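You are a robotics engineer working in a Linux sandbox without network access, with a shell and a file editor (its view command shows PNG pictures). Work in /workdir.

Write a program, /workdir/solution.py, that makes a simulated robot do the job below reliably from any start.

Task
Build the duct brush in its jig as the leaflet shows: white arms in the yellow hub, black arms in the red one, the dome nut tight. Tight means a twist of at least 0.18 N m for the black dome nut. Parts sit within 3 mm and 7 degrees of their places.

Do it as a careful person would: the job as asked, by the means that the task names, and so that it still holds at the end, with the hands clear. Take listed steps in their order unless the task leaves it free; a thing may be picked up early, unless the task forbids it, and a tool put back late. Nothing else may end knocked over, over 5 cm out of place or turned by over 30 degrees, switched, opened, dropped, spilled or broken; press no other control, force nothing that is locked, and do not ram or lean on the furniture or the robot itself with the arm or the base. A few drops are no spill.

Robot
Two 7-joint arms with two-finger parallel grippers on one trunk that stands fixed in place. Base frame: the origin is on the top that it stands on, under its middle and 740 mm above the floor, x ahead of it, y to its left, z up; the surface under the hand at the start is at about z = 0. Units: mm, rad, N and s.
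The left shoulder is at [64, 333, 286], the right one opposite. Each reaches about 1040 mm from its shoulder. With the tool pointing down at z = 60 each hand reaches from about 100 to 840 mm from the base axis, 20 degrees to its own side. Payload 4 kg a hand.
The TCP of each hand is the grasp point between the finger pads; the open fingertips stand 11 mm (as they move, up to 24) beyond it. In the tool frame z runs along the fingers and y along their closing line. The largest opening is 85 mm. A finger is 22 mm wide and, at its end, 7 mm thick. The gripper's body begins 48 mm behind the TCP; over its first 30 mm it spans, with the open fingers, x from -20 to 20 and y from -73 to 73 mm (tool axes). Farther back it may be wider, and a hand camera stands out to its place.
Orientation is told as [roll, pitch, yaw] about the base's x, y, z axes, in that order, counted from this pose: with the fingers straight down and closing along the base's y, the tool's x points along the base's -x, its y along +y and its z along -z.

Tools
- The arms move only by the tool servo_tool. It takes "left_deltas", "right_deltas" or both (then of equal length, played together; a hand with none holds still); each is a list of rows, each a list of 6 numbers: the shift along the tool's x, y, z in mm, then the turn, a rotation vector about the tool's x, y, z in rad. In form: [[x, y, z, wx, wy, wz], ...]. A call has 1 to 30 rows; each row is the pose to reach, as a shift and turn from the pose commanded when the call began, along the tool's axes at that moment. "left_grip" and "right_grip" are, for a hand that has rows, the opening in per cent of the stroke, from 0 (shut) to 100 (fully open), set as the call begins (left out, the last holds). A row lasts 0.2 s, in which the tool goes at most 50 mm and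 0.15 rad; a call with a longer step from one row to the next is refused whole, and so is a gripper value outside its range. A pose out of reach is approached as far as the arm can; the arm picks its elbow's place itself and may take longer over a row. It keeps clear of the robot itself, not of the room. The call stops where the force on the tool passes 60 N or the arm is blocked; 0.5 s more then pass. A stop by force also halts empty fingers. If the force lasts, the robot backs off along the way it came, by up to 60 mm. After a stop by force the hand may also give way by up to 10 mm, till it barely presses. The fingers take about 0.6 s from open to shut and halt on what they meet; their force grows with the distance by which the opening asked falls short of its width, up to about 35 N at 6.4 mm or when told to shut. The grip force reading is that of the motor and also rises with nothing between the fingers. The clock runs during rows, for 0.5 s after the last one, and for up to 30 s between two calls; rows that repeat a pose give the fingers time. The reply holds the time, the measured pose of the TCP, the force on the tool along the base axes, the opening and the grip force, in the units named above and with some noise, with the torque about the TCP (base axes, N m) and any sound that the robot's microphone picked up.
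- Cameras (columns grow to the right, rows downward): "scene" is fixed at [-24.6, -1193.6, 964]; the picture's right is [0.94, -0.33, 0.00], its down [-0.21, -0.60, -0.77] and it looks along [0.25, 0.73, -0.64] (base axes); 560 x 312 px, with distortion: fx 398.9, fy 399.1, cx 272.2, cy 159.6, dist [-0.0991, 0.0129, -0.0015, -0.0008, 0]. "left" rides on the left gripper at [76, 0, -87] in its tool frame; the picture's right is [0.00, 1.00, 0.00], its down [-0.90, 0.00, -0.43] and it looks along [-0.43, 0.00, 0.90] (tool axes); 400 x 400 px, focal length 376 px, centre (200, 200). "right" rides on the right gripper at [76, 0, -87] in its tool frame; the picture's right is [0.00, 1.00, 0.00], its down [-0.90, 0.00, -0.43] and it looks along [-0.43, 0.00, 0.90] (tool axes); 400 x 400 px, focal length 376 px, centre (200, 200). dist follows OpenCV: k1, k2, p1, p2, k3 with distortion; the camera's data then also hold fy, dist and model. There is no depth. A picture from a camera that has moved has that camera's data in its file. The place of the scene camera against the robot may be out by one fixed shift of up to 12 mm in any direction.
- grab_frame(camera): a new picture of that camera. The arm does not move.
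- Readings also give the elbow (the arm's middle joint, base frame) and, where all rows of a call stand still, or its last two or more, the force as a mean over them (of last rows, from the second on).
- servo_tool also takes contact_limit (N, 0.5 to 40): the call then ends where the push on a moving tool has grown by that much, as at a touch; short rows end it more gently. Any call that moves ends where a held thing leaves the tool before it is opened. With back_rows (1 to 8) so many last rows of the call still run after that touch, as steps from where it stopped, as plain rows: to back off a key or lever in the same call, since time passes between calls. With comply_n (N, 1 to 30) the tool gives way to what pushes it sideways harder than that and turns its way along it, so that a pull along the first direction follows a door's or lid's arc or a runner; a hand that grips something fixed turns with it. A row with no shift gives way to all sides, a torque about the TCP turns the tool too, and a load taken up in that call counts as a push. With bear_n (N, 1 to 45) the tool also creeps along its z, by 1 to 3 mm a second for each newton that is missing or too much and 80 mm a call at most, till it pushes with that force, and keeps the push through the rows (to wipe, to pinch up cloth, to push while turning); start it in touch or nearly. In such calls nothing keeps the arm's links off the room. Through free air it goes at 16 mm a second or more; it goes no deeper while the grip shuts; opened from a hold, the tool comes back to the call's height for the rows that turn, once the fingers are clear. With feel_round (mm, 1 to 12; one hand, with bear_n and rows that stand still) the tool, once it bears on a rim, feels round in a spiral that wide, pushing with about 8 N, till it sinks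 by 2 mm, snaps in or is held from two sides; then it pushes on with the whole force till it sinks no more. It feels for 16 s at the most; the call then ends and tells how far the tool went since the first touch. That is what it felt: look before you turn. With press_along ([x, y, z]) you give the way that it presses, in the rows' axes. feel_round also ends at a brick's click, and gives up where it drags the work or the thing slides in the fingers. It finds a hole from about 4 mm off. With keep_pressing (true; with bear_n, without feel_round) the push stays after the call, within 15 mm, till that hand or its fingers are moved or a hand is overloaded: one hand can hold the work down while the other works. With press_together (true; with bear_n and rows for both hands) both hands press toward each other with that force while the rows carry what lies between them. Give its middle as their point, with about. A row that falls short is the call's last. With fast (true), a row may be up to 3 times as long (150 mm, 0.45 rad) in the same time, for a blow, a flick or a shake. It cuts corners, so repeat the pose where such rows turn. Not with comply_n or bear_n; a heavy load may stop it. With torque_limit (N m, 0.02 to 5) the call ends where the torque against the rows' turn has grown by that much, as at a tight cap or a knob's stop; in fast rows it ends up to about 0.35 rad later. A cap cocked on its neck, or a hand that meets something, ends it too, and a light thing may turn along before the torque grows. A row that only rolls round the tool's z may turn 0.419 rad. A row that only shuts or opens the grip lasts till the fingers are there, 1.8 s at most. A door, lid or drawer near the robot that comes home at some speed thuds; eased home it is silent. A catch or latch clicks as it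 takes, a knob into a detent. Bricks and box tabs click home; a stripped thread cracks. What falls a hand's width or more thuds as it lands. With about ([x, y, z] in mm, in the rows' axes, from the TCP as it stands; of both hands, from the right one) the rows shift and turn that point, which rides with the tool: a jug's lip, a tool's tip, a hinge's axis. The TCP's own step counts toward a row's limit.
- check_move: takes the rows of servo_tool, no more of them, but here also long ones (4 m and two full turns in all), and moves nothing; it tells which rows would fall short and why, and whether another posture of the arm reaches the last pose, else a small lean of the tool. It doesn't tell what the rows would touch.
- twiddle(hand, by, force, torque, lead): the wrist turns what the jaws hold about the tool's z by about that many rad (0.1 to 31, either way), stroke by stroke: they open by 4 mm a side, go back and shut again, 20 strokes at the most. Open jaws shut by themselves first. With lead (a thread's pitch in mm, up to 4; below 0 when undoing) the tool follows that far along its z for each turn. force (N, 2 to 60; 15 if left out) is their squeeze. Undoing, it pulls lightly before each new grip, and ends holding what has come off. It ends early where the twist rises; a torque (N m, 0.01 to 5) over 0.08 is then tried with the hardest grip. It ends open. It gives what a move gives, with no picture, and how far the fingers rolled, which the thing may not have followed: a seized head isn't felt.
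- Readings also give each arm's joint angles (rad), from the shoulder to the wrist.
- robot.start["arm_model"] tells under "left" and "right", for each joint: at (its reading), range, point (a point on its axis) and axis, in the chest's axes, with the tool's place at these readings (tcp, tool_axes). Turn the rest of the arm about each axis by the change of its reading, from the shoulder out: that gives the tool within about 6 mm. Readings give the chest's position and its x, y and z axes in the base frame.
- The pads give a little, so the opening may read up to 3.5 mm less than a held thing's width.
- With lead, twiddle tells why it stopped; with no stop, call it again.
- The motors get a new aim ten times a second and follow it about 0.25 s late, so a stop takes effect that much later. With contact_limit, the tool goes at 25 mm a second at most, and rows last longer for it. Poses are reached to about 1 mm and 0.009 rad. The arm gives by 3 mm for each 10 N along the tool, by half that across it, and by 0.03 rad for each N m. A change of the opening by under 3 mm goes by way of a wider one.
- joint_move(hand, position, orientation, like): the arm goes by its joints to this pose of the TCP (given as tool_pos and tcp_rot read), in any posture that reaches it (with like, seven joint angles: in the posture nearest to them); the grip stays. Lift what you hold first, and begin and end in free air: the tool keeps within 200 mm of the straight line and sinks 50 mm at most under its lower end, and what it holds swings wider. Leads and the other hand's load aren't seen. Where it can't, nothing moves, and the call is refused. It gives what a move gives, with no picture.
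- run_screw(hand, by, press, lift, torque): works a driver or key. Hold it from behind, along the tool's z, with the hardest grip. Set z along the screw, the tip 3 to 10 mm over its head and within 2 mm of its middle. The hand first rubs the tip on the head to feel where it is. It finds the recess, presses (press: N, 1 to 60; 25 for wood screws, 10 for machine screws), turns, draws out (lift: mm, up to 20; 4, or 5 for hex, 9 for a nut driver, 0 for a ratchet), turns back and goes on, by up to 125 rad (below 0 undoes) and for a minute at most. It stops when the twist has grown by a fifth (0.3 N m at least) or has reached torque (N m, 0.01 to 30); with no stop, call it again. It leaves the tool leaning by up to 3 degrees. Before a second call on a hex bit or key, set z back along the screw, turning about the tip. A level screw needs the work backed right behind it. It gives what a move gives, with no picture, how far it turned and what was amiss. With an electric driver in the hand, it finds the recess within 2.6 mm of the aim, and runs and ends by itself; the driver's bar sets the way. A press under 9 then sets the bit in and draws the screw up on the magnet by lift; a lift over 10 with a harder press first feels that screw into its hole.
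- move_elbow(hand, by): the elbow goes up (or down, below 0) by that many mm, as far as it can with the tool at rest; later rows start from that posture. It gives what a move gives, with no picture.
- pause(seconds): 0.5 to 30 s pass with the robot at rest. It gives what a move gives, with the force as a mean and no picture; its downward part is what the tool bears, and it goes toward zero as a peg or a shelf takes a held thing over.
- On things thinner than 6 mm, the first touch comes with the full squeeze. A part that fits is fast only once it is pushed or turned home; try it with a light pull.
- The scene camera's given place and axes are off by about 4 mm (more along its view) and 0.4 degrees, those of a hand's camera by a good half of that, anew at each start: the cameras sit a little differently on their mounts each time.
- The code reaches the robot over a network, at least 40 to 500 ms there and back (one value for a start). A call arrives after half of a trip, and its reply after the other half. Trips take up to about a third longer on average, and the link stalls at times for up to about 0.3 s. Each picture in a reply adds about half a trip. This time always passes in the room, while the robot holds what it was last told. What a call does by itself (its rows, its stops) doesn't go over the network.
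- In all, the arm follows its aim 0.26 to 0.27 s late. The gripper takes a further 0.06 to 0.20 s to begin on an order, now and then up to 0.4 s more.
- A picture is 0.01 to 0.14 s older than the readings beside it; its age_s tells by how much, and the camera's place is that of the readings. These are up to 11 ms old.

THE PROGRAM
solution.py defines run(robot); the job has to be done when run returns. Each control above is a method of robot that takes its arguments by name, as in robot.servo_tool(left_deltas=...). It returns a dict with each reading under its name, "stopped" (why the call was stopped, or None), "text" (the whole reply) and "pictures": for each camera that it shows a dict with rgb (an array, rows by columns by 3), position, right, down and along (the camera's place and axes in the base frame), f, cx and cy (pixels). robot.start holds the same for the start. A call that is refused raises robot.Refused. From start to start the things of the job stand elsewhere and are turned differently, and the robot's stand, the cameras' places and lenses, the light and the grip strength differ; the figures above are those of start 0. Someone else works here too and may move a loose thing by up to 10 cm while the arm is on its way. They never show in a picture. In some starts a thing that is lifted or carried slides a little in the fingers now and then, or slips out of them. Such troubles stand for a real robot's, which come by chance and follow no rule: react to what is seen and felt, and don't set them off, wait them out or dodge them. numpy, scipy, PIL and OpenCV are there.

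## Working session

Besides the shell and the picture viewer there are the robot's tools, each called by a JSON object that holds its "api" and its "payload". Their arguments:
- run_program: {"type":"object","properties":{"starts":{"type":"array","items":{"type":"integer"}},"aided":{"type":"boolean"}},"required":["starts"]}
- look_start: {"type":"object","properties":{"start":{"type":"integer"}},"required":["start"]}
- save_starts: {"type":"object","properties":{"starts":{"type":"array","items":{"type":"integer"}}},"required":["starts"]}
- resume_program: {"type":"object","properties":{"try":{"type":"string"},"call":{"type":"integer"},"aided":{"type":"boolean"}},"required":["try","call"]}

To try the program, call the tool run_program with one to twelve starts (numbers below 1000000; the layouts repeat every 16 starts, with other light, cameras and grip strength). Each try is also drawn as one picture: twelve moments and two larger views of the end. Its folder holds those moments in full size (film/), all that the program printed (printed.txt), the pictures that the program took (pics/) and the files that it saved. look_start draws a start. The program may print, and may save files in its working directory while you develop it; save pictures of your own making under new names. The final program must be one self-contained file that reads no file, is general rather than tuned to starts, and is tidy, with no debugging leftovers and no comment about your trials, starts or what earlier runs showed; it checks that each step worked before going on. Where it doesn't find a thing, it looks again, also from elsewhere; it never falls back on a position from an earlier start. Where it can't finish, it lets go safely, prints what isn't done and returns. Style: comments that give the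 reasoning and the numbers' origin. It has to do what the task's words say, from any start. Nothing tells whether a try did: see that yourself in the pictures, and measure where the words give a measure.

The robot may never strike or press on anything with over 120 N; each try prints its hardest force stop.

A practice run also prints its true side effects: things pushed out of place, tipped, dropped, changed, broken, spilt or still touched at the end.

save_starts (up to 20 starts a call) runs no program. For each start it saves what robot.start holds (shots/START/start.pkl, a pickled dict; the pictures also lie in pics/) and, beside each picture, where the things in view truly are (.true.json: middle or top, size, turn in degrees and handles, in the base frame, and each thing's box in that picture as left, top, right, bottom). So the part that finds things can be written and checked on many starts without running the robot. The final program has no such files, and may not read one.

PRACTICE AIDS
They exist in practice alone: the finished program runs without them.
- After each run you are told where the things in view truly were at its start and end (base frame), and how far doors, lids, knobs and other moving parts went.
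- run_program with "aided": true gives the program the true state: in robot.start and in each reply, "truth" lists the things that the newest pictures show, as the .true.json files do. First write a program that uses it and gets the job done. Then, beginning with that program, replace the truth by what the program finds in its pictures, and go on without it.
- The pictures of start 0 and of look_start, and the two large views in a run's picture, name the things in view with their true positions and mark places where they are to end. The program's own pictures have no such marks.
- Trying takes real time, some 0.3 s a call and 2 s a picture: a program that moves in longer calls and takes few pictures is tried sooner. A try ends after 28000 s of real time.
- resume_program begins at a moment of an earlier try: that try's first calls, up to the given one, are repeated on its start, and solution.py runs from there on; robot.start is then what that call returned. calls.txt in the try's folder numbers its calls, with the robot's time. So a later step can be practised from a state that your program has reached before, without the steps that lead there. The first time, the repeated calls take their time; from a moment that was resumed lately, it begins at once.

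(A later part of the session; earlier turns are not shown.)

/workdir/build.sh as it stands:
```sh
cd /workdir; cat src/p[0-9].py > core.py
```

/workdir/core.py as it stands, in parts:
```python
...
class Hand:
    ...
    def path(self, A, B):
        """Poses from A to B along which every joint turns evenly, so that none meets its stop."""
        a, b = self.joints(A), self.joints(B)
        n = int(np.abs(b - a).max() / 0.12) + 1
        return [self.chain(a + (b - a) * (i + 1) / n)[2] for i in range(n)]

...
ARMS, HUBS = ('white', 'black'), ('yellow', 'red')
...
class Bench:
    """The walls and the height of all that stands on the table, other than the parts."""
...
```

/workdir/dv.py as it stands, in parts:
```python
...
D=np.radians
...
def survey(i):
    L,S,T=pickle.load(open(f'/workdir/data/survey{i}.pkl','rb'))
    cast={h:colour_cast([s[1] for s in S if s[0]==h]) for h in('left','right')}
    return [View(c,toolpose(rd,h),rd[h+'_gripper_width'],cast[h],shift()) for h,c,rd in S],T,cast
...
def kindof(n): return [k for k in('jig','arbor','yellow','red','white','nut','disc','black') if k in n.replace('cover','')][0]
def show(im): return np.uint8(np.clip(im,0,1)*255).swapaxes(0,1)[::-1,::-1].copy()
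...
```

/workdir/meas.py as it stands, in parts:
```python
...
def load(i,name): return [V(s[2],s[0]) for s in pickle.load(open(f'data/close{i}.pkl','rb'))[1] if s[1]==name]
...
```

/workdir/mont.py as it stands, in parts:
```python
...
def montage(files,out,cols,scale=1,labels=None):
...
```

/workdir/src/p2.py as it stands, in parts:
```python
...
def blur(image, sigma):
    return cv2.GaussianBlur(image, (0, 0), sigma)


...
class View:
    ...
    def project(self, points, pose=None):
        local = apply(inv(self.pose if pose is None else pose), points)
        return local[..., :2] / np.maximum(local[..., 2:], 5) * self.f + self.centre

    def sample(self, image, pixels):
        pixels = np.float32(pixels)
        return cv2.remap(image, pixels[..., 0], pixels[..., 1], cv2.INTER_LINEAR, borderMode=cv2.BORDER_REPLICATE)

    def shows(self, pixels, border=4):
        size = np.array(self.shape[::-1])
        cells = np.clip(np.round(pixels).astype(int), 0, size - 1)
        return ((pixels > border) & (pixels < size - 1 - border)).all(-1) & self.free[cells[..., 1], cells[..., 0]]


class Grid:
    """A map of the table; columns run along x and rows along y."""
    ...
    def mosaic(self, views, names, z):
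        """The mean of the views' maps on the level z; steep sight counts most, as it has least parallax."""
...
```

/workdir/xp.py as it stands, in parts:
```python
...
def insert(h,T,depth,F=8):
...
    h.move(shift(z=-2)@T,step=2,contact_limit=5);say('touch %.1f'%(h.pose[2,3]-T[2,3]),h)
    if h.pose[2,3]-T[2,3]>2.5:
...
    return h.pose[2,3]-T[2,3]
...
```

```bash
cd /workdir; cat dv.py; echo ------; cat xp.py; echo -----; cat v/t.py; echo ----; cat v/t2.py; echo ----; cat mont.py; echo; cat solution.py
```

```text
import sys,pickle,time; sys.path.insert(0,'/workdir')
from core import *
from mont import montage
np.set_printoptions(precision=2,suppress=True,linewidth=200)
D=np.radians
def toolpose(rd,h):
    T=shift(*rd[h+'_tool_pos']);T[:3,:3]=Rotation.from_euler('xyz',rd[h+'_tcp_rot']).as_matrix();return T@DOWN
def survey(i):
    L,S,T=pickle.load(open(f'/workdir/data/survey{i}.pkl','rb'))
    cast={h:colour_cast([s[1] for s in S if s[0]==h]) for h in('left','right')}
    return [View(c,toolpose(rd,h),rd[h+'_gripper_width'],cast[h],shift()) for h,c,rd in S],T,cast
def mountT(m): return shift(*m[:3])@turn(*m[3:]/100)
def close(i,name):
    cast=survey(i)[2];M=pickle.load(open('/workdir/data/mounts.pkl','rb'))[i]
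    return [View(c,toolpose(rd,h),rd[h+'_gripper_width'],cast[h],mountT(M[h])) for h,n,c,rd in pickle.load(open(f'/workdir/data/close{i}.pkl','rb'))[1] if n==name]
def kindof(n): return [k for k in('jig','arbor','yellow','red','white','nut','disc','black') if k in n.replace('cover','')][0]
def show(im): return np.uint8(np.clip(im,0,1)*255).swapaxes(0,1)[::-1,::-1].copy()
def draw(part,views,lines=None,covers=(),size=400):
    out=[]
    for v in views:
        im=np.uint8(np.clip(v.rgb[...,::-1]*130,0,255));pts=[trace(v,part.pose,o,covers)[1] for o in (lines or outlines(part))];u=np.vstack(pts)
        c=(u.max(0)+u.min(0))/2 if len(u) else np.array([200,200]);r=max(50,np.ptp(u,axis=0).max()/2+15) if len(u) else 200;k=size/2/r
        im=cv2.warpAffine(im,np.array([[k,0,size/2-k*c[0]],[0,k,size/2-k*c[1]]]),(size,size),flags=cv2.INTER_CUBIC)
        for a in u:cv2.circle(im,tuple(np.round((a-c)*k+size/2).astype(int).tolist()),1,(255,0,255),-1)
        out.append(im)
    return out
def desc(p): return f"{p.kind} {p.middle} yaw {np.degrees(heading(p.pose)):.1f} lean {np.degrees(lean(p.pose)):.1f} sup {getattr(p,'support',0):.2f}"
------
import sys,pickle,time; sys.path.insert(0,'/workdir/src')
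from p1 import *
np.set_printoptions(precision=2,suppress=True,linewidth=200)
D=np.radians
def layout(st):
    best=[]
    for i in range(16):
        s=pickle.load(open(f'/workdir/shots/{i}/start.pkl','rb'))
        best.append(norm(np.subtract(s['left_tool_pos'],st['left_tool_pos']))+norm(np.subtract(s['right_tool_pos'],st['right_tool_pos'])))
    return int(np.argmin(best))
def tpose(t):
    T=shift(*t['centre'])@turn(z=D(t['yaw']))@shift(z=-t['size'][2]/2)
    return T@shift(x=-40) if 'arm' in t['name'] else T
def say(tag,h):
    r=h.link.last; print(f"[{r['time']:.0f}]",tag,h.pose[:3,3],'yaw %.1f'%np.degrees(heading(h.pose)),'F',np.array(h.read('ft_force')),'M',np.array(h.read('ft_torque')),'w',h.width,r['stopped'] or '')
def travel(h,T,grip=None,Z=230):
    A=h.aim;A1=shift(z=max(0,Z-A[2,3]))@A;B1=shift(z=max(0,Z-T[2,3]))@T
    s=h.move(A1,*h.path(A1,B1),T,grip=grip)
    if s:say('TRAVEL',h)
def parkpose(h):
    return shift(200,h.side*430,300)@turn(z=h.side*.6+PI)@DOWN
def reset(h):
    T=parkpose(h);q=h.joints(T)
    h.link.call('joint_move',hand=h.name,position=T[:3,3].tolist(),orientation=Rotation.from_matrix((T@DOWN)[:3,:3]).as_euler('xyz').tolist(),like=q.tolist());h.aim=T
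def best(h,L): return max(L,key=lambda T:min(h.slack(T),.5)-.01*abs(h.joints(T)[6]))
def pick(h,T,w):
    travel(h,shift(z=60)@T,grip=w);h.move(T,step=20);say('at',h);h.grip(0);say('shut',h);G=h.pose
    h.move(shift(z=30)@T,step=10);say('up',h);return G
def truth(h,name=None):
    r=h.link.robot.grab_frame(camera=h.name)
    for t in r.get('truth',[]):
        if name and any(n in t['name'] for n in name.split()):print('   T',t['name'],t['centre'],t['yaw'],t['tilt'])
    return r
def insert(h,T,depth,F=8):
    travel(h,shift(z=depth+25)@T);h.move(shift(z=depth+3)@T,step=10)
    h.move(shift(z=-2)@T,step=2,contact_limit=5);say('touch %.1f'%(h.pose[2,3]-T[2,3]),h)
    if h.pose[2,3]-T[2,3]>2.5:
        h.servo([h.aim]*3,bear_n=F,feel_round=4);say('feel %.1f'%(h.pose[2,3]-T[2,3]),h)
    return h.pose[2,3]-T[2,3]
def leave(h,w):
    h.grip(w);say('open',h);h.move(shift(z=90)@h.aim,step=20)
-----
import sys; sys.path.insert(0,'/workdir')
from dv import *
ims=[]
for i in range(16):
    t=time.time();V,T,_=survey(i)
    for v in V:v.place(None)
    B=Bench(V,[np.array([60,330]),np.array([60,-330])]);t1=time.time()
    P=B.search(V,dict(jig=1,yellow=1,red=1,disc=1,white=6,black=6,arbor=1,nut=1),[])
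    bad=[];sc={}
    for p in P:sc.setdefault(p.kind,[]).append(p.score)
    for tt in T:
        c=[p for p in P if p.kind==kindof(tt['name'])]
        p=min(c,key=lambda p:norm(p.middle[:2]-tt['centre'][:2])) if c else None
        e=norm(p.middle[:2]-tt['centre'][:2]) if p else 999
        ey=abs(wrap(np.degrees(heading(p.pose))-tt['yaw'],360)) if p and p.kind in ARMS else 0
        if e>8 or ey>8:bad.append((tt['name'][:9],tt['centre'],round(e),round(ey),tt['tilt']))
    print(i,'%.1f %.1f'%(t1-t,time.time()-t1),B.walls,len(P),' '.join(f'{k[:3]}{min(v):.2f}' for k,v in sc.items()),bad)
    im=np.dstack([np.sqrt(B.height/340)]*3)+B.table[...,None]*[0,.15,0]
    for p in P:
        for s in p.solids():im[B.grid.footprint(s)]=[0,1,1] if p.kind!='black' else [1,0,1]
    ims.append(show(im))
montage(ims,'v/a.png',4,.55,[str(i) for i in range(16)])
----
import sys; sys.path.insert(0,'/workdir')
from dv import *
ims=[];lab=[]
for i,name,kind,xy,sel in((1,'jig','jig',(355,24),(0,1)),(1,'yellow','yellow',(284,393),(0,1)),(1,'disc','disc',(426,-350),(0,1)),(1,'red','red',(284,-313),(0,1)),(1,'barm','black',(203,38),(0,1)),(1,'barm','black',(203,38),(2,3)),(1,'arbor','arbor',(596,284),(0,1,2,3)),(1,'arbor','arbor',(596,284),(2,3)),(4,'arborL','arbor',(515,265),(2,4)),(4,'nut','nut',(429,240),(2,4)),(4,'nut','nut',(429,240),(0,1)),(4,'warmL','white',(526,134),(0,1)),(4,'warmL','white',(526,134),(1,3)),(6,'nutU','nut',(387,505),(2,3))):
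    V=close(i,name);V=[V[k] for k in sel];t=time.time()
    g=Grid(np.array(xy)-140,np.array(xy)+140,1.5);m,seen=g.mosaic(V,MOSAIC_MAPS,22)
    P=find(g,m,{kind:1},np.float32(1-norm(g.xy-xy)/400));t1=time.time()
    p=measure(P[0],V);print(name,'score %.2f'%P[0].score,P[0].middle,'->',desc(p),'%.2f %.2f'%(t1-t,time.time()-t1))
    ims+=draw(p,V[:2],size=280);lab+=[name]*2
montage(ims,'v/b.png',7,1,lab)
----
import sys,cv2,numpy as np
def montage(files,out,cols,scale=1,labels=None):
    ims=[cv2.imread(f) if isinstance(f,str) else f for f in files]
    ims=[cv2.resize(i,None,fx=scale,fy=scale,interpolation=cv2.INTER_CUBIC) if scale!=1 else i.copy() for i in ims]
    h=max(i.shape[0] for i in ims);w=max(i.shape[1] for i in ims)
    rows=(len(ims)+cols-1)//cols
    M=np.zeros((rows*h,cols*w,3),np.uint8)
    for k,i in enumerate(ims):
        t=labels[k] if labels else (files[k][-24:] if isinstance(files[k],str) else str(k))
        cv2.putText(i,t,(3,14),0,0.45,(0,255,255),1)
        M[k//cols*h:k//cols*h+i.shape[0],k%cols*w:k%cols*w+i.shape[1]]=i
    cv2.imwrite(out,M)
if __name__=='__main__':
    montage(sys.argv[4:],sys.argv[1],int(sys.argv[2]),float(sys.argv[3]))

import sys; sys.path.insert(0,'/workdir')
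from xp import *
def run(robot):
    L=Link(robot);H={n:Hand(L,n) for n in('left','right')};l,r=H['left'],H['right']
    for h in(r,l):
        q=np.array([0,-.2,0,1.35,0,.9,0]);T=h.chain(q)[2]
        L.call('joint_move',hand=h.name,position=T[:3,3].tolist(),orientation=Rotation.from_matrix((T@DOWN)[:3,:3]).as_euler('xyz').tolist(),like=q.tolist());h.aim=T;say('park',h)
    def el(h):
        print('   elbow off',np.array(h.read('elbow'))-h.chain(h.joints(h.pose))[0],'q',np.array(h.read('joint angles')),'err',h.pose[:3,3]-h.aim[:3,3])
    J=shift(424,-109,0)
    for T in(shift(330,-300,200)@turn(z=1)@DOWN,shift(330,-300,200)@turn(z=-1)@DOWN,shift(200,0,200)@turn(z=2)@DOWN):
        r.move(*r.path(r.aim,T));say('at',r);el(r)
        a=L.call('move_elbow',hand='right',by=100);say('elb',r);el(r);print([x for x in a['text'].split('\n') if not x.startswith(('left_','right_','chest'))])
    T=best(r,[J@shift(z=46)@turn(z=k*PI/3)@DOWN for k in range(6)])
    travel(r,shift(z=60)@T,grip=70);r.move(T,step=20);r.grip(0);say('shut',r)
    r.move(shift(z=10)@T,step=2);L.call('pause',seconds=1);say('up',r);truth(r,'jig')
    r.move(shift(-60,0,10)@T,step=5);say('moved',r);truth(r,'jig')
    r.move(shift(-60,0,0)@T,step=2);leave(r,70);truth(r,'jig')
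    # near the other base
    for P in ([200,330,90],[170,330,90],[150,330,90]):
        T=shift(*P)@turn(z=0)@DOWN
        T=best(r,[shift(*P)@turn(z=k*PI/6)@DOWN for k in (-1,0,1,5,6,7)])
        b=inv(r.aim);a=robot.check_move(right_deltas=[[float(v) for v in(*(b@X)[:3,3],*rotvec(b@X))] for X in(shift(z=200)@T,T)]);print(P,{k:v for k,v in a.items() if k!='pictures'})
```

View /workdir/start0/pics/000_scene.png

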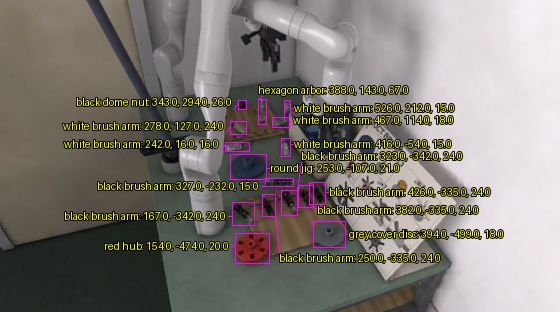

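```bash
cd /workdir; sh build.sh; time python v/t.py; ls runs; ls runs/00[1-5]* | head -40; cat > v/lay.py <<'E'
import sys; sys.path.insert(0,'/workdir')
from dv import *
for i in range(16):
    L,S,T=pickle.load(open(f'/workdir/data/survey{i}.pkl','rb'))
    print(i,' | '.join(f"{kindof(t['name'])[:3]} {t['centre'][0]},{t['centre'][1]}"+(f" t{t['tilt']}" if t['tilt']>3 else '') for t in T if kindof(t['name']) not in ARMS))
    print('    ',' '.join(f"{kindof(t['name'])[0]}{t['centre'][0]},{t['centre'][1]}"+(f"t{t['tilt']}" if t['tilt']>3 else '') for t in T if kindof(t['name']) in ARMS))
E
python v/lay.py
```

```text
0 0.8 5.7 (np.float64(694.0), -2000.0, np.float64(496.0)) 18 red1.00 dis1.00 yel1.00 jig1.00 whi0.91 nut0.90 bla0.70 arb0.78 []
1 0.8 5.1 (np.float64(740.0), -2000.0, np.float64(648.0)) 18 dis1.00 red1.00 jig0.99 yel0.99 whi0.93 nut0.93 arb0.83 bla0.69 []
2 0.7 5.3 (np.float64(746.0), -2000.0, np.float64(548.0)) 18 dis1.00 red1.00 jig1.00 whi0.89 yel0.99 nut0.92 arb0.91 bla0.69 []
3 0.7 6.3 (np.float64(740.0), -2000.0, np.float64(442.0)) 18 yel1.00 red1.00 dis1.00 jig1.00 whi0.84 nut0.92 arb0.91 bla0.69 []
4 0.9 7.3 (np.float64(742.0), -2000.0, np.float64(446.0)) 18 red1.00 dis1.00 yel1.00 jig0.99 whi0.83 nut0.88 arb0.87 bla0.70 []
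5 0.8 6.6 (np.float64(742.0), -2000.0, np.float64(746.0)) 18 red1.00 dis1.00 jig1.00 yel0.98 whi0.85 nut0.88 arb0.87 bla0.71 []
6 0.8 6.6 (np.float64(738.0), -2000.0, np.float64(648.0)) 18 jig1.00 dis1.00 red1.00 yel1.00 whi0.84 nut0.90 arb0.84 bla0.70 []
7 0.7 5.7 (np.float64(752.0), -2000.0, np.float64(596.0)) 18 dis1.00 yel1.00 red0.99 jig0.99 whi0.72 nut0.91 arb0.87 bla0.55 [('hexagon a', [428.0, 155.0, 67.0], 9, 0, 0), ('yellow hu', [318.0, 419.0, 20.0], 12, 0, 7), ('white bru', [180.0, 347.0, 15.0], 14, 4, 0), ('white bru', [239.0, 115.0, 15.0], 11, 1, 0), ('white bru', [315.0, 260.0, 24.0], 10, 4, 0), ('white bru', [491.0, 433.0, 17.0], 10, 0, 11), ('white bru', [156.0, 203.0, 15.0], 14, 0, 0), ('white bru', [527.0, 246.0, 17.0], 10, 2, 3)]
8 1.0 6.6 (np.float64(740.0), -2000.0, np.float64(546.0)) 18 red1.00 yel1.00 jig0.99 dis0.99 whi0.80 nut0.90 arb0.82 bla0.68 []
9 0.6 5.1 (np.float64(740.0), -2000.0, np.float64(644.0)) 18 yel1.00 jig1.00 dis1.00 red1.00 whi0.94 nut0.89 arb0.83 bla0.66 []
10 0.6 5.6 (np.float64(744.0), -2000.0, np.float64(648.0)) 18 dis1.00 red1.00 jig1.00 whi0.94 yel0.98 nut0.91 arb0.86 bla0.70 []
11 0.6 5.4 (np.float64(738.0), -2000.0, np.float64(596.0)) 18 dis1.00 red1.00 jig1.00 yel1.00 whi0.87 arb0.90 nut0.88 bla0.71 []
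12 0.7 5.3 (np.float64(742.0), -2000.0, np.float64(452.0)) 18 red1.00 dis1.00 yel1.00 jig0.99 whi0.82 nut0.88 arb0.81 bla0.67 []
13 0.7 6.0 (np.float64(740.0), -2000.0, np.float64(448.0)) 18 dis1.00 red1.00 yel1.00 jig1.00 whi0.96 nut0.89 arb0.78 bla0.69 []
14 0.8 6.1 (np.float64(740.0), -2000.0, np.float64(744.0)) 18 yel1.00 red1.00 dis1.00 jig1.00 whi0.89 nut0.89 bla0.71 arb0.80 []
15 0.8 6.2 (np.float64(740.0), -2000.0, np.float64(446.0)) 18 dis1.00 red1.00 yel1.00 jig1.00 whi0.93 nut0.91 arb0.84 bla0.70 []
002_start1
003_start0
004_start0
005_start1
006_start0
006_start1
006_start2
006_start3
006_start4
006_start5
006_start6
006_start7
007_start10
007_start11
007_start12
007_start13
007_start14
007_start15
007_start8
007_start9
008_start1
008_start4
008_start6
009_start8
010_start8
011_start8
012_start8
runs/002_start1:
pics

runs/003_start0:
calls.txt
film
film.png
pics
printed.txt
solution.py

runs/004_start0:
calls.txt
close.pkl
film
film.png
pics
printed.txt
solution.py

runs/005_start1:
calls.txt
film
film.png
pics
printed.txt
solution.py
0 jig 253.0,-107.0 | arb 388.0,143.0 | yel 219.0,266.0 | red 154.0,-474.0 t8 | dis 394.0,-499.0 | nut 343.0,294.0
     w97.0,78.0 w278.0,127.0 w416.0,-54.0 w242.0,16.0t90 w526.0,212.0 w467.0,114.0 b327.0,-232.0 b250.0,-335.0 b323.0,-342.0 b167.0,-342.0 b382.0,-335.0 b426.0,-335.0
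1 jig 355.0,24.0 | arb 596.0,284.0 | yel 284.0,393.0 | red 284.0,-313.0
     w471.0,291.0 w173.0,341.0 w164.0,210.0 w544.0,394.0t11 w396.0,370.0 w266.0,166.0t90 b256.0,-185.0 b203.0,-2.0 b344.0,-185.0 b161.0,-176.0 b432.0,-185.0 b479.0,-219.0
2 jig 261.0,-118.0 | arb 579.0,320.0 | yel 236.0,38.0 | red 238.0,-415.0 | dis 435.0,-458.0
     w263.0,153.0 w288.0,283.0 w441.0,-149.0 w429.0,70.0 w401.0,190.0 w569.0,160.0 b256.0,-285.0 b300.0,-285.0 b188.0,-272.0 b370.0,-256.0 b422.0,-29.0 b476.0,-285.0
3 jig 356.0,-160.0 | arb 460.0,238.0 | yel 219.0,155.0 t10 | red 218.0,-614.0 t5 | dis 423.0,-572.0
     w139.0,41.0 w204.0,-133.0 w299.0,52.0 w309.0,289.0 w492.0,48.0t6 w519.0,131.0 b204.0,-378.0 b311.0,-415.0 b219.0,-482.0 b448.0,-448.0 b454.0,-109.0 b394.0,-279.0
4 jig 396.0,-178.0 | arb 538.0,317.0 t98 | yel 312.0,110.0 | red 303.0,-559.0 | dis 426.0,-513.0 | nut 429.0,240.0
     w344.0,318.0 w188.0,93.0t11 w127.0,12.0 w411.0,145.0 w218.0,-56.0 b235.0,-201.0 b300.0,-385.0 b344.0,-385.0 b187.0,-398.0 b334.0,-286.0 b442.0,-328.0 w566.0,127.0t90
5 jig 379.0,144.0 | arb 386.0,630.0 | yel 298.0,392.0 | red 170.0,-161.0 t6
     w312.0,276.0 w313.0,617.0 w413.0,397.0 w187.0,388.0 w424.0,271.0 w528.0,350.0t90 b217.0,105.0 b274.0,35.0 b426.0,-221.0 b131.0,-28.0 b444.0,-72.0 b449.0,22.0
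6 jig 280.0,34.0 | arb 130.0,264.0 | yel 223.0,435.0 | red 284.0,-313.0 | dis 419.0,-324.0 | nut 387.0,505.0 t166
     w381.0,338.0 w132.0,184.0 w443.0,46.0 w577.0,269.0 w584.0,373.0 w476.0,474.0 b300.0,-185.0 b392.0,-166.0 b373.0,162.0 b169.0,-344.0 b441.0,-212.0 b211.0,-150.0
7 jig 407.0,24.0 | arb 428.0,155.0 | yel 318.0,419.0 t7 | red 198.0,-424.0 t7 | dis 413.0,-417.0 t11
     w180.0,347.0 w239.0,115.0 w315.0,260.0 w491.0,433.0t11 w156.0,203.0 w527.0,246.0 b353.0,-222.0 b227.0,-13.0 b311.0,-142.0 b202.0,-183.0t90 b476.0,-235.0 b135.0,-208.0
8 jig 424.0,-109.0 | arb 216.0,176.0 | yel 318.0,320.0 | red 314.0,-405.0
     w158.0,265.0 w456.0,397.0 w208.0,58.0 w555.0,304.0 w353.0,211.0 w351.0,137.0 b321.0,-259.0 b286.0,-199.0 b239.0,-97.0 b204.0,-403.0 b287.0,-512.0 b476.0,-285.0
9 jig 356.0,40.0 | arb 298.0,353.0 | yel 255.0,493.0 t5 | red 189.0,-360.0 t6
     w364.0,442.0 w471.0,134.0 w181.0,376.0 w263.0,169.0t90 w427.0,283.0 w540.0,484.0t90 b212.0,-2.0 b309.0,-165.0 b193.0,-228.0 b385.0,-186.0 b205.0,-127.0 b459.0,-117.0t8
10 jig 397.0,39.0 | arb 387.0,378.0 | yel 216.0,419.0 t9 | red 262.0,-358.0 | dis 423.0,-377.0 t9
     w210.0,-10.0 w256.0,131.0 w419.0,176.0 w185.0,234.0 w489.0,259.0t6 w359.0,492.0 b256.0,-216.0 b344.0,-185.0 b388.0,-185.0 b432.0,-185.0 b476.0,-185.0 b160.0,-140.0
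11 jig 288.0,13.0 | arb 350.0,120.0 | yel 284.0,343.0 | red 211.0,-353.0 t8 | dis 416.0,-382.0 | nut 276.0,147.0
     w173.0,350.0 w399.0,457.0 w338.0,254.0 w543.0,353.0 w466.0,81.0 b256.0,-235.0 b266.0,-129.0 b324.0,-247.0 b430.0,-126.0 b432.0,-235.0 b476.0,-235.0 w609.0,204.0
12 jig 356.0,-160.0 | arb 142.0,24.0 | yel 463.0,258.0 t9 | red 206.0,-513.0 t8 | dis 426.0,-587.0 t7
     w298.0,56.0 w557.0,131.0 w213.0,-71.0 w171.0,182.0t90 w277.0,314.0 w424.0,105.0 b317.0,-390.0 b178.0,-378.0 b241.0,-269.0 b388.0,-385.0 b483.0,-151.0 b276.0,-634.0
13 jig 329.0,-201.0 | arb 500.0,66.0 | yel 337.0,274.0 t7 | red 289.0,-563.0
     w196.0,143.0 w144.0,-11.0 w502.0,289.0t10 w493.0,164.0 w458.0,-91.0 w577.0,110.0 b256.0,-385.0 b300.0,-385.0 b192.0,-499.0 b195.0,-286.0 b364.0,-370.0 b475.0,-373.0
14 jig 376.0,171.0 | arb 410.0,433.0 | yel 295.0,599.0 | red 303.0,-273.0 t9 | dis 426.0,-213.0
     w216.0,268.0t5 w221.0,364.0t4 w498.0,406.0 w389.0,352.0 w168.0,495.0 w550.0,402.0 b164.0,-89.0 b222.0,69.0 b239.0,-171.0t6 b472.0,-326.0 b432.0,-85.0 b434.0,1.0
15 jig 409.0,-122.0 | arb 370.0,291.0 | yel 193.0,133.0 t6 | red 284.0,-513.0
     w184.0,44.0t10 w478.0,312.0 w255.0,-189.0 w515.0,125.0 w432.0,90.0 w225.0,-75.0 b280.0,-279.0 b270.0,-390.0 b149.0,-520.0 b386.0,-362.0 b432.0,-385.0 b445.0,-274.0
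real	1m48.688s
user	1m50.710s
sys	0m1.077s
```

View /workdir/v/a.png

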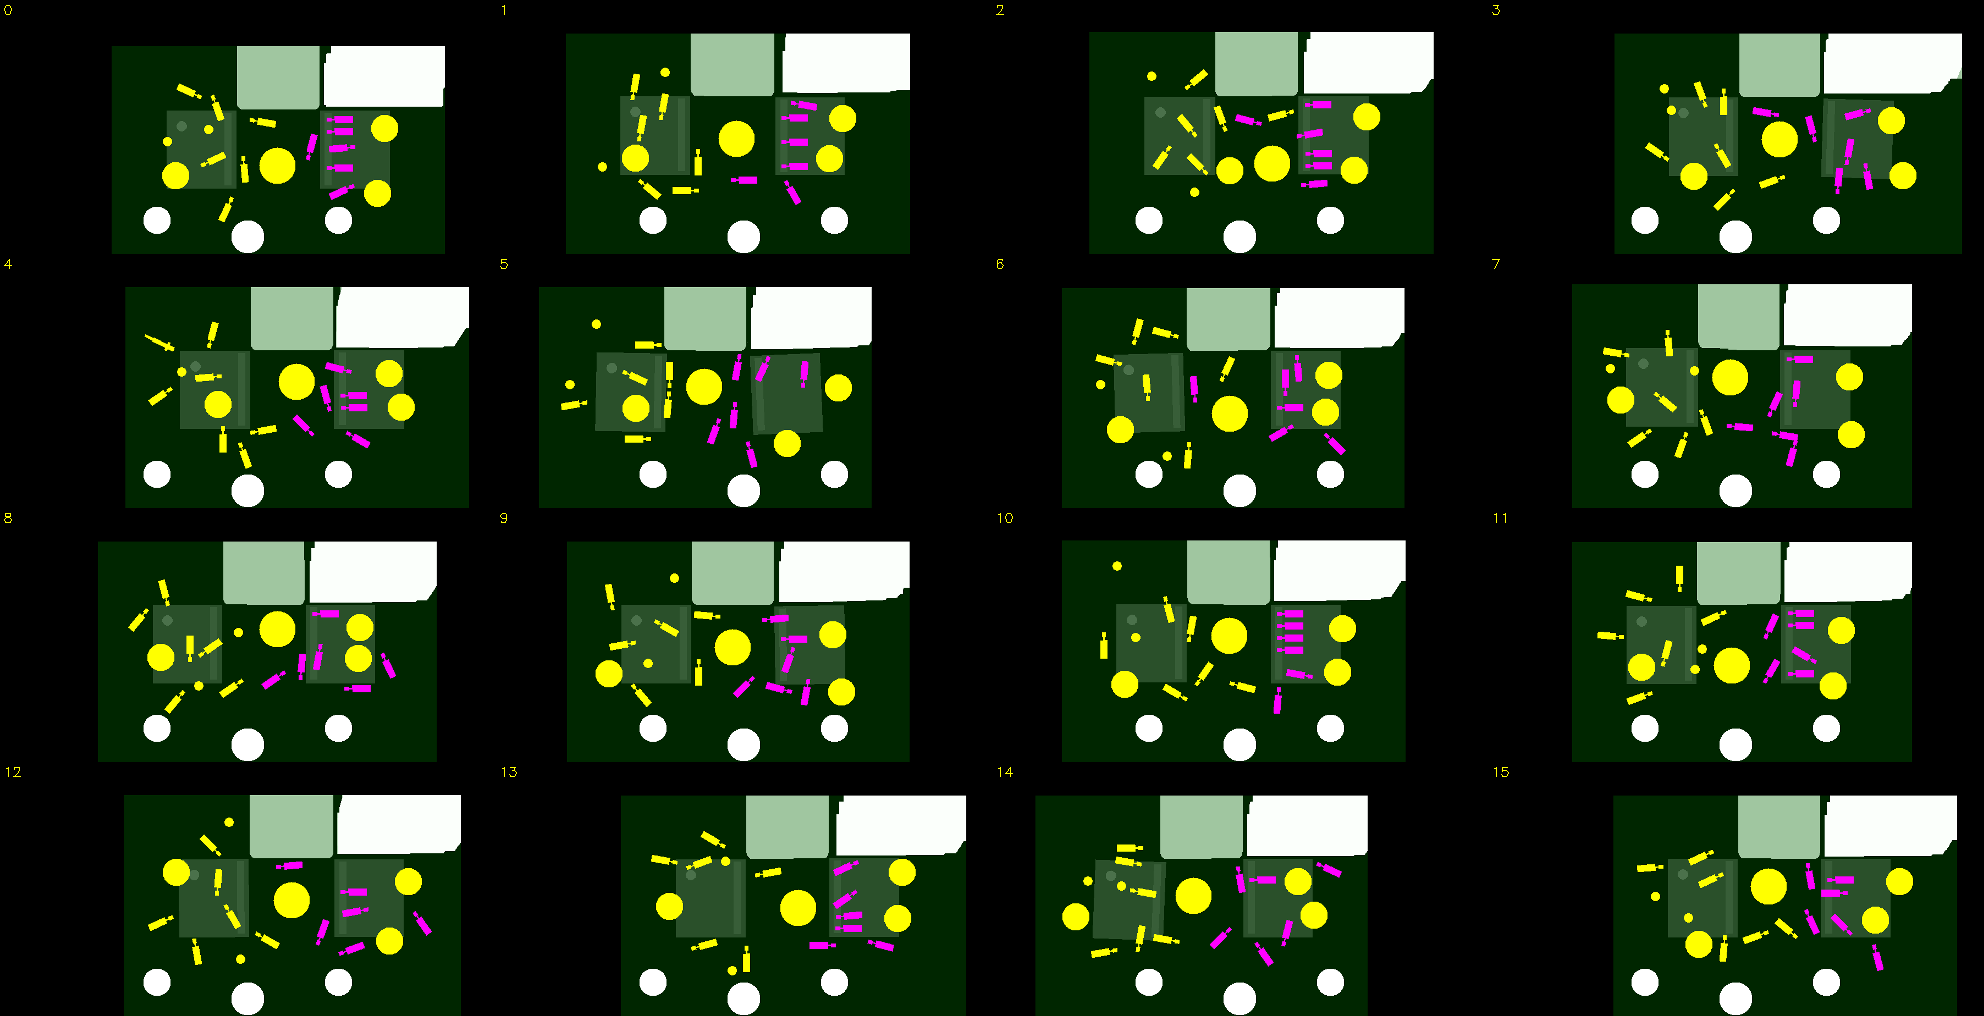

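```bash
cd /workdir; cat > v/mos.py <<'E'
import sys; sys.path.insert(0,'/workdir')
from dv import *
ims=[]
for i in map(int,sys.argv[1:]):
    V,T,_=survey(i)
    g=Grid((0,-750),(800,800),1.0)
    for v in V:
        for k,n in enumerate('rgb'): v.maps[n]=v.rgb[...,k]
    m,s=g.mosaic(V,'bgr',15)
    ims.append(show(np.dstack([m[n] for n in 'bgr'])*.5))
montage(ims,'v/b.png',1,.8,sys.argv[1:])
E
python v/mos.py 5 4; cat runs/006_start0/solution.py
```

```text
import sys,time; sys.path.insert(0,'/workdir')
from lib0 import *
np.set_printoptions(precision=2,suppress=True,linewidth=200)
def run(robot):
    t0=time.time()
    b=Bot(robot); K={h:Kin(robot.start,h) for h in ('left','right')}
    st=robot.start
    from ortho import Y0
    for i in range(16):
        s=pickle.load(open(f'/workdir/shots/{i}/start.pkl','rb'))
        if np.allclose(s['left_tool_pos'],st['left_tool_pos'],atol=4) and np.allclose(s['right_tool_pos'],st['right_tool_pos'],atol=4): y0=Y0[i];lay=i
    S=[];T={}
    def shot(h,c):
        sg=1 if h=='left' else -1
        az=np.arctan2(c[1]-330*sg,c[0]-60)
        R=down(az+np.pi,TILT)
        p=np.array(c,float)-R@CAM
        if jm(b,K,h,p,R) is None:return
        g=b.grab(h); S.append((h,g['pictures'][h],{k:v for k,v in b.last.items() if k not in('truth','text','pictures')}))
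        for t in g.get('truth',[]): T[(t['name'],tuple(t['centre']))]=t
    jm(b,K,'right',[330,-420,330],down(np.pi-0.3))
    for c in ([270,135],[500,135],[500,400],[290,400]): shot('left',[c[0],c[1]+y0,480])
    for c in ([270,-135],[500,-135],[500,-400],[290,-400]): shot('right',[c[0],c[1]+y0,480])
    pickle.dump((lay,S,list(T.values())),open('survey.pkl','wb'))
    print(lay,len(T),time.time()-t0)
```

View /workdir/v/b.png

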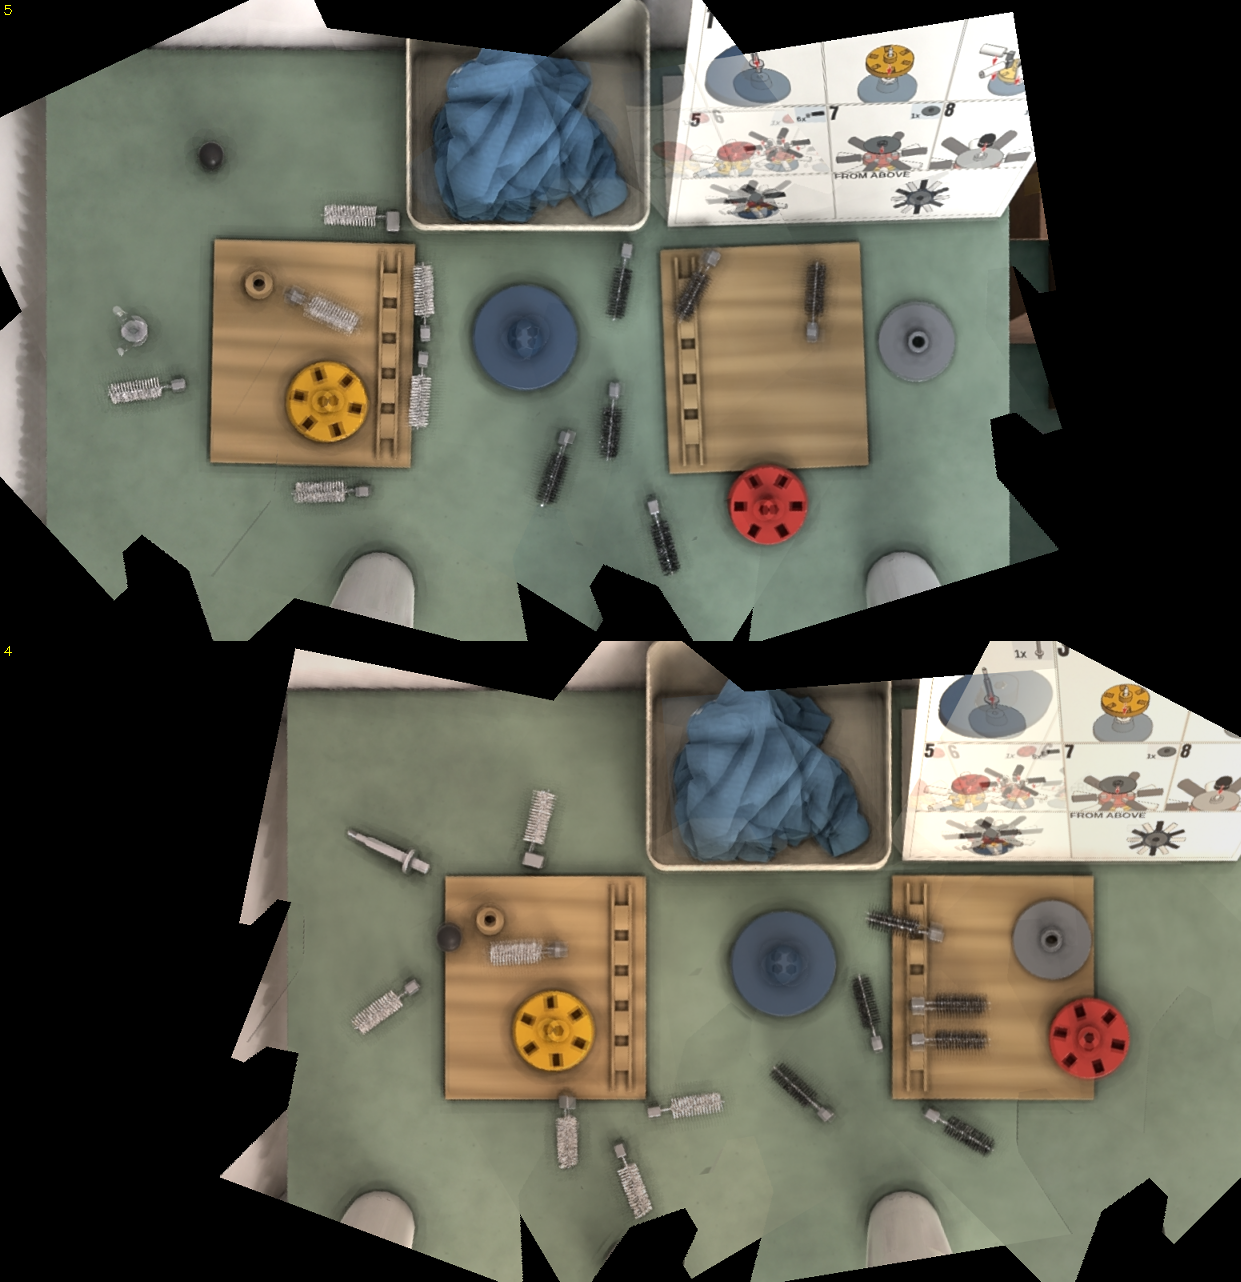

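```bash
cd /workdir; cat > v/leaf.py <<'E'
import sys; sys.path.insert(0,'/workdir')
from dv import *
for i in (0,1,4,5,8,10,12,15):
    V,T,_=survey(i)
    B=Bench(V,[np.array([60,330]),np.array([60,-330])])
    xy=B.grid.xy[(B.height==330)];x0=np.percentile(xy[:,0],2);y1=xy[:,1].max()
    bs=B.grid.xy[B.height==135]
    Y,S=np.meshgrid(np.arange(y1-300,y1-40,2.),np.arange(20,200,2.))
    best=[]
    for foot in np.arange(x0-16,x0+17,4):
      for a in np.arange(10,70,2.):
        P=np.stack([foot+S*np.sin(D(a)),Y,S*np.cos(D(a))],-1);ims=[]
        for v in V:
            px=v.project(P);ok=v.shows(px)
            if ok.mean()>.5: ims.append(np.where(ok,v.sample(blur(v.maps['light'],1.5),px),np.nan))
        c=[]
        for m in range(len(ims)):
            for n in range(m):
                ok=np.isfinite(ims[m]+ims[n])
                if ok.sum()>2000:c.append(np.corrcoef(ims[m][ok],ims[n][ok])[0,1])
        if c:best.append((round(np.mean(c),2),foot,a))
    print(i,'mask foot',x0,y1,'best',[tuple(map(float,b)) for b in sorted(best)[-3:]],'basket',np.percentile(bs[:,0],1),bs[:,1].min(),bs[:,1].max(),'front',B.walls[0])
for i in range(16):
    s=pickle.load(open(f'/workdir/shots/{i}/start.pkl','rb'));print(i,s['left_tool_pos'],s['right_tool_pos'],np.array(s['left_joint angles']),np.array(s['right_joint angles']))
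print(np.array(s['arm_model']['left']['range']).T)
E
python v/leaf.py; cat runs/012_start8/printed.txt | cut -c1-260 | head -30
```

```text
0 mask foot 478.0 -278.0 best [(0.31, 462.0, 10.0), (0.31, 462.0, 12.0), (0.31, 462.0, 14.0)] basket 466.0 -260.0 38.0 front 694.0
1 mask foot 530.0 -142.0 best [] basket 514.0 -110.0 192.0 front 740.0
4 mask foot 526.0 -322.0 best [(0.72, 510.0, 42.0), (0.72, 514.0, 40.0), (0.8, 510.0, 40.0)] basket 514.0 -342.0 -12.0 front 742.0
5 mask foot 522.0 -12.0 best [] basket 512.0 -8.0 288.0 front 742.0
8 mask foot 522.2 -226.0 best [(0.06, 510.20000000000005, 68.0), (0.08, 506.20000000000005, 68.0), (0.09, 506.20000000000005, 66.0)] basket 512.0 -206.0 88.0 front 740.0
10 mask foot 530.0 -126.0 best [] basket 512.0 -110.0 190.0 front 744.0
12 mask foot 532.0 -328.0 best [(0.52, 516.0, 50.0), (0.59, 516.0, 48.0), (0.67, 516.0, 46.0)] basket 514.0 -346.0 -8.0 front 742.0
15 mask foot 524.0 -324.0 best [(0.43, 508.0, 46.0), (0.44, 512.0, 44.0), (0.51, 508.0, 44.0)] basket 512.0 -306.0 -10.0 front 740.0
0 [376.1, 0.8, 350.5] [416.3, -402.0, 278.1] [ 0.9   0.34  0.15  1.3  -0.05  1.5   2.39] [ 0.86  0.46  1.53  1.8  -0.47  1.35 -2.37]
1 [467.1, 278.1, 327.4] [497.2, -219.8, 305.7] [-0.61  0.44 -1.12  1.49  0.4   1.46  2.63] [-0.4   0.56 -1.1   1.41  0.5   1.46  2.45]
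2 [445.7, 113.4, 325.4] [446.0, -310.7, 280.4] [ 0.24  0.35 -0.39  1.4   0.13  1.42  2.51] [-0.84  0.71 -1.58  1.67  0.71  1.5   2.34]
3 [540.2, -59.8, 296.9] [470.0, -512.1, 291.9] [ 0.6   0.83 -0.27  0.65  0.2   1.68  2.38] [ 0.09  0.4   0.75  1.5  -0.28  1.35 -2.46]
4 [450.9, -91.6, 282.1] [381.0, -563.7, 354.2] [ 0.75  0.68 -0.16  0.97  0.1   1.5   2.26] [-0.3   0.2   0.42  1.49 -0.08  1.46 -2.42]
5 [506.3, 391.3, 283.7] [373.6, -41.4, 285.3] [ 0.48  0.46  0.96  1.51 -0.38  1.36 -2.63] [ 0.65  0.31 -0.13  1.56  0.04  1.27  2.36]
6 [400.2, 226.7, 289.7] [440.5, -131.5, 338.9] [-0.7   0.49 -1.45  1.74  0.5   1.36  2.3 ] [ 0.01  0.36 -0.68  1.4   0.22  1.46  2.45]
7 [429.8, 163.2, 334.9] [436.8, -144.0, 284.5] [ 0.05  0.27 -0.5   1.49  0.13  1.42  2.6 ] [-0.02  0.36 -0.67  1.57  0.23  1.29  2.46]
8 [424.5, 176.9, 302.7] [474.4, -265.2, 349.2] [-0.11  0.28 -0.66  1.6   0.18  1.31  2.56] [-0.6   0.52 -1.27  1.4   0.49  1.57  2.52]
9 [498.5, 215.9, 248.2] [510.1, -187.7, 247.7] [-0.22  0.49 -0.72  1.54  0.34  1.24  2.58] [-0.2   0.57 -0.84  1.47  0.43  1.29  2.46]
10 [410.3, 207.2, 340.6] [433.0, -155.1, 279.0] [-0.53  0.33 -1.18  1.57  0.31  1.45  2.48] [-0.07  0.35 -0.7   1.61  0.24  1.26  2.47]
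11 [440.6, 130.7, 308.4] [472.6, -267.7, 249.1] [ 0.03  0.37 -0.64  1.48  0.22  1.37  2.45] [-0.49  0.47 -0.94  1.65  0.4   1.23  2.6 ]
12 [375.7, -18.9, 261.1] [471.2, -404.5, 320.9] [ 0.63  0.45 -0.31  1.46  0.14  1.26  2.19] [ 0.64  0.44  1.25  1.53 -0.41  1.47 -2.52]
13 [375.3, -29.2, 278.0] [431.0, -616.9, 306.7] [ 0.62  0.45 -0.35  1.4   0.16  1.32  2.16] [-0.38  0.4   0.43  1.38 -0.17  1.4  -2.33]
14 [407.4, 422.5, 272.8] [376.1, -6.7, 350.3] [ 0.68  0.27  1.2   1.82 -0.27  1.23 -2.55] [ 0.81  0.34  0.02  1.31 -0.01  1.5   2.35]
15 [543.1, -15.3, 296.5] [468.5, -514.7, 268.4] [ 0.52  0.74 -0.26  0.82  0.17  1.59  2.44] [ 0.02  0.4   0.65  1.55 -0.25  1.27 -2.47]
[[-3.05 -2.2  -3.05  0.03 -3.05 -2.04 -3.05]
 [ 3.05  2.2   3.05  2.53  3.05  2.04  3.05]]
[8] park [ 534.8 -334.4  684.1] yaw -0.4 F [-0.3  0.3  0.6] M [-0.01 -0.01 -0.02] w 85.1 
[16] park [537.  335.  684.2] yaw 0.0 F [ 1.1 -0.5  0.1] M [0.06 0.   0.02] w 85.2 
[21] at [ 330.7 -301.2  200.4] yaw -123.0 F [-0.8  1.   0. ] M [ 0.02  0.03 -0.02] w 85.1 
   elbow off [ 1.   -7.17  0.08] q [-0.1   0.07 -0.22  2.17  0.02  0.9  -2.27] err [ 0.7 -1.2  0.4]
[22] elb [ 331.2 -301.1  200.5] yaw -122.8 F [-0.9  0.1 -0.2] M [-0.02  0.01  0.01] w 85.1 
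   elbow off [ 1.05 -7.21  0.08] q [-0.1   0.07 -0.22  2.17  0.02  0.9  -2.27] err [ 1.2 -1.1  0.5]
['time: 22.2', 'right hand out of reach, approached as far as the arm can: row 1']
[31] at [ 329.6 -299.9  200.1] yaw 123.0 F [ 0.7 -0.4 -0.2] M [-0.01  0.01 -0.02] w 85.1 
   elbow off [  1.27 -14.14  -0.97] q [-0.33  0.08 -0.47  2.17  0.05  0.9   1.98] err [-0.4  0.1  0.1]
[32] elb [ 329.6 -299.8  200. ] yaw 122.8 F [ 0.1 -0.6  0.2] M [ 0.    0.05 -0.02] w 85.1 
   elbow off [  0.67 -14.26  -0.92] q [-0.33  0.08 -0.46  2.17  0.05  0.9   1.98] err [-0.4  0.2 -0. ]
['time: 32.1', 'right hand out of reach, approached as far as the arm can: row 1']
[41] at [199.8  -0.7 200.4] yaw -65.5 F [ 0.5 -0.7 -0.3] M [-0.01  0.01  0.04] w 85.1 
   elbow off [27.6  -8.09  1.87] q [ 0.95  0.26 -0.27  1.94  0.09  0.95 -2.41] err [-0.2 -0.7  0.4]
[42] elb [200.3  -0.5 200.3] yaw -65.4 F [-0.1 -0.1 -0.2] M [ 0.01 -0.01  0.  ] w 85.1 
   elbow off [27.1  -8.32  1.98] q [ 0.95  0.27 -0.27  1.94  0.09  0.95 -2.4 ] err [ 0.3 -0.5  0.3]
['time: 42.4', 'right hand out of reach, approached as far as the arm can: row 1']
[52] shut [ 424.3 -108.7   45.3] yaw 60.4 F [-2.7  0.9 -0.1] M [-0.13 -0.18 -0.08] w 42.8 
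[57] up [ 423.6 -109.5   53.8] yaw 60.5 F [ 0.1  0.6 -7. ] M [-0.05 -0.04  0.23] w 38.9 
   T round jig [423.0, -110.0, 21.0] 153.0 0
[61] moved [ 367.7 -109.    54.8] yaw 59.7 F [ 5.3 -1.2 -4.8] M [ 0.13 -0.17  0.09] w 38.1 
   T round jig [368.0, -109.0, 21.0] 150.0 0
[65] open [ 367.2 -108.9   54.8] yaw 59.8 F [-0.3 -0.4 -0.1] M [-0.04  0.    0.  ] w 69.9 
   T round jig [367.0, -109.0, 21.0] 150.0 0
[200, 330, 90] {'stopped': None, 'text': 'right hand would fall short: row 1 (row 1: joint 4 at its end (1 is at the shoulder); short by 10.0 mm and 0.017 rad; another posture of the arm reaches the last pose)', 'right hand would fall short': 'row 1 (row 1: jo
[170, 330, 90] {'stopped': None, 'text': "right hand would fall short: row 2 (row 2: the arm would meet the robot's body; short by 29.0 mm and 0.0 rad; no clear posture reaches the last pose from here; it does with the tool turned by [0.227, 0.14, 0.0] rad abo
[150, 330, 90] {'stopped': None, 'text': 'right hand would fall short: row 2 (row 2: the arm would meet the other arm; short by 162.0 mm and 0.0 rad; no clear posture reaches the last pose from here; it does with the tool turned by [0.227, 0.14, 0.0] rad about
```

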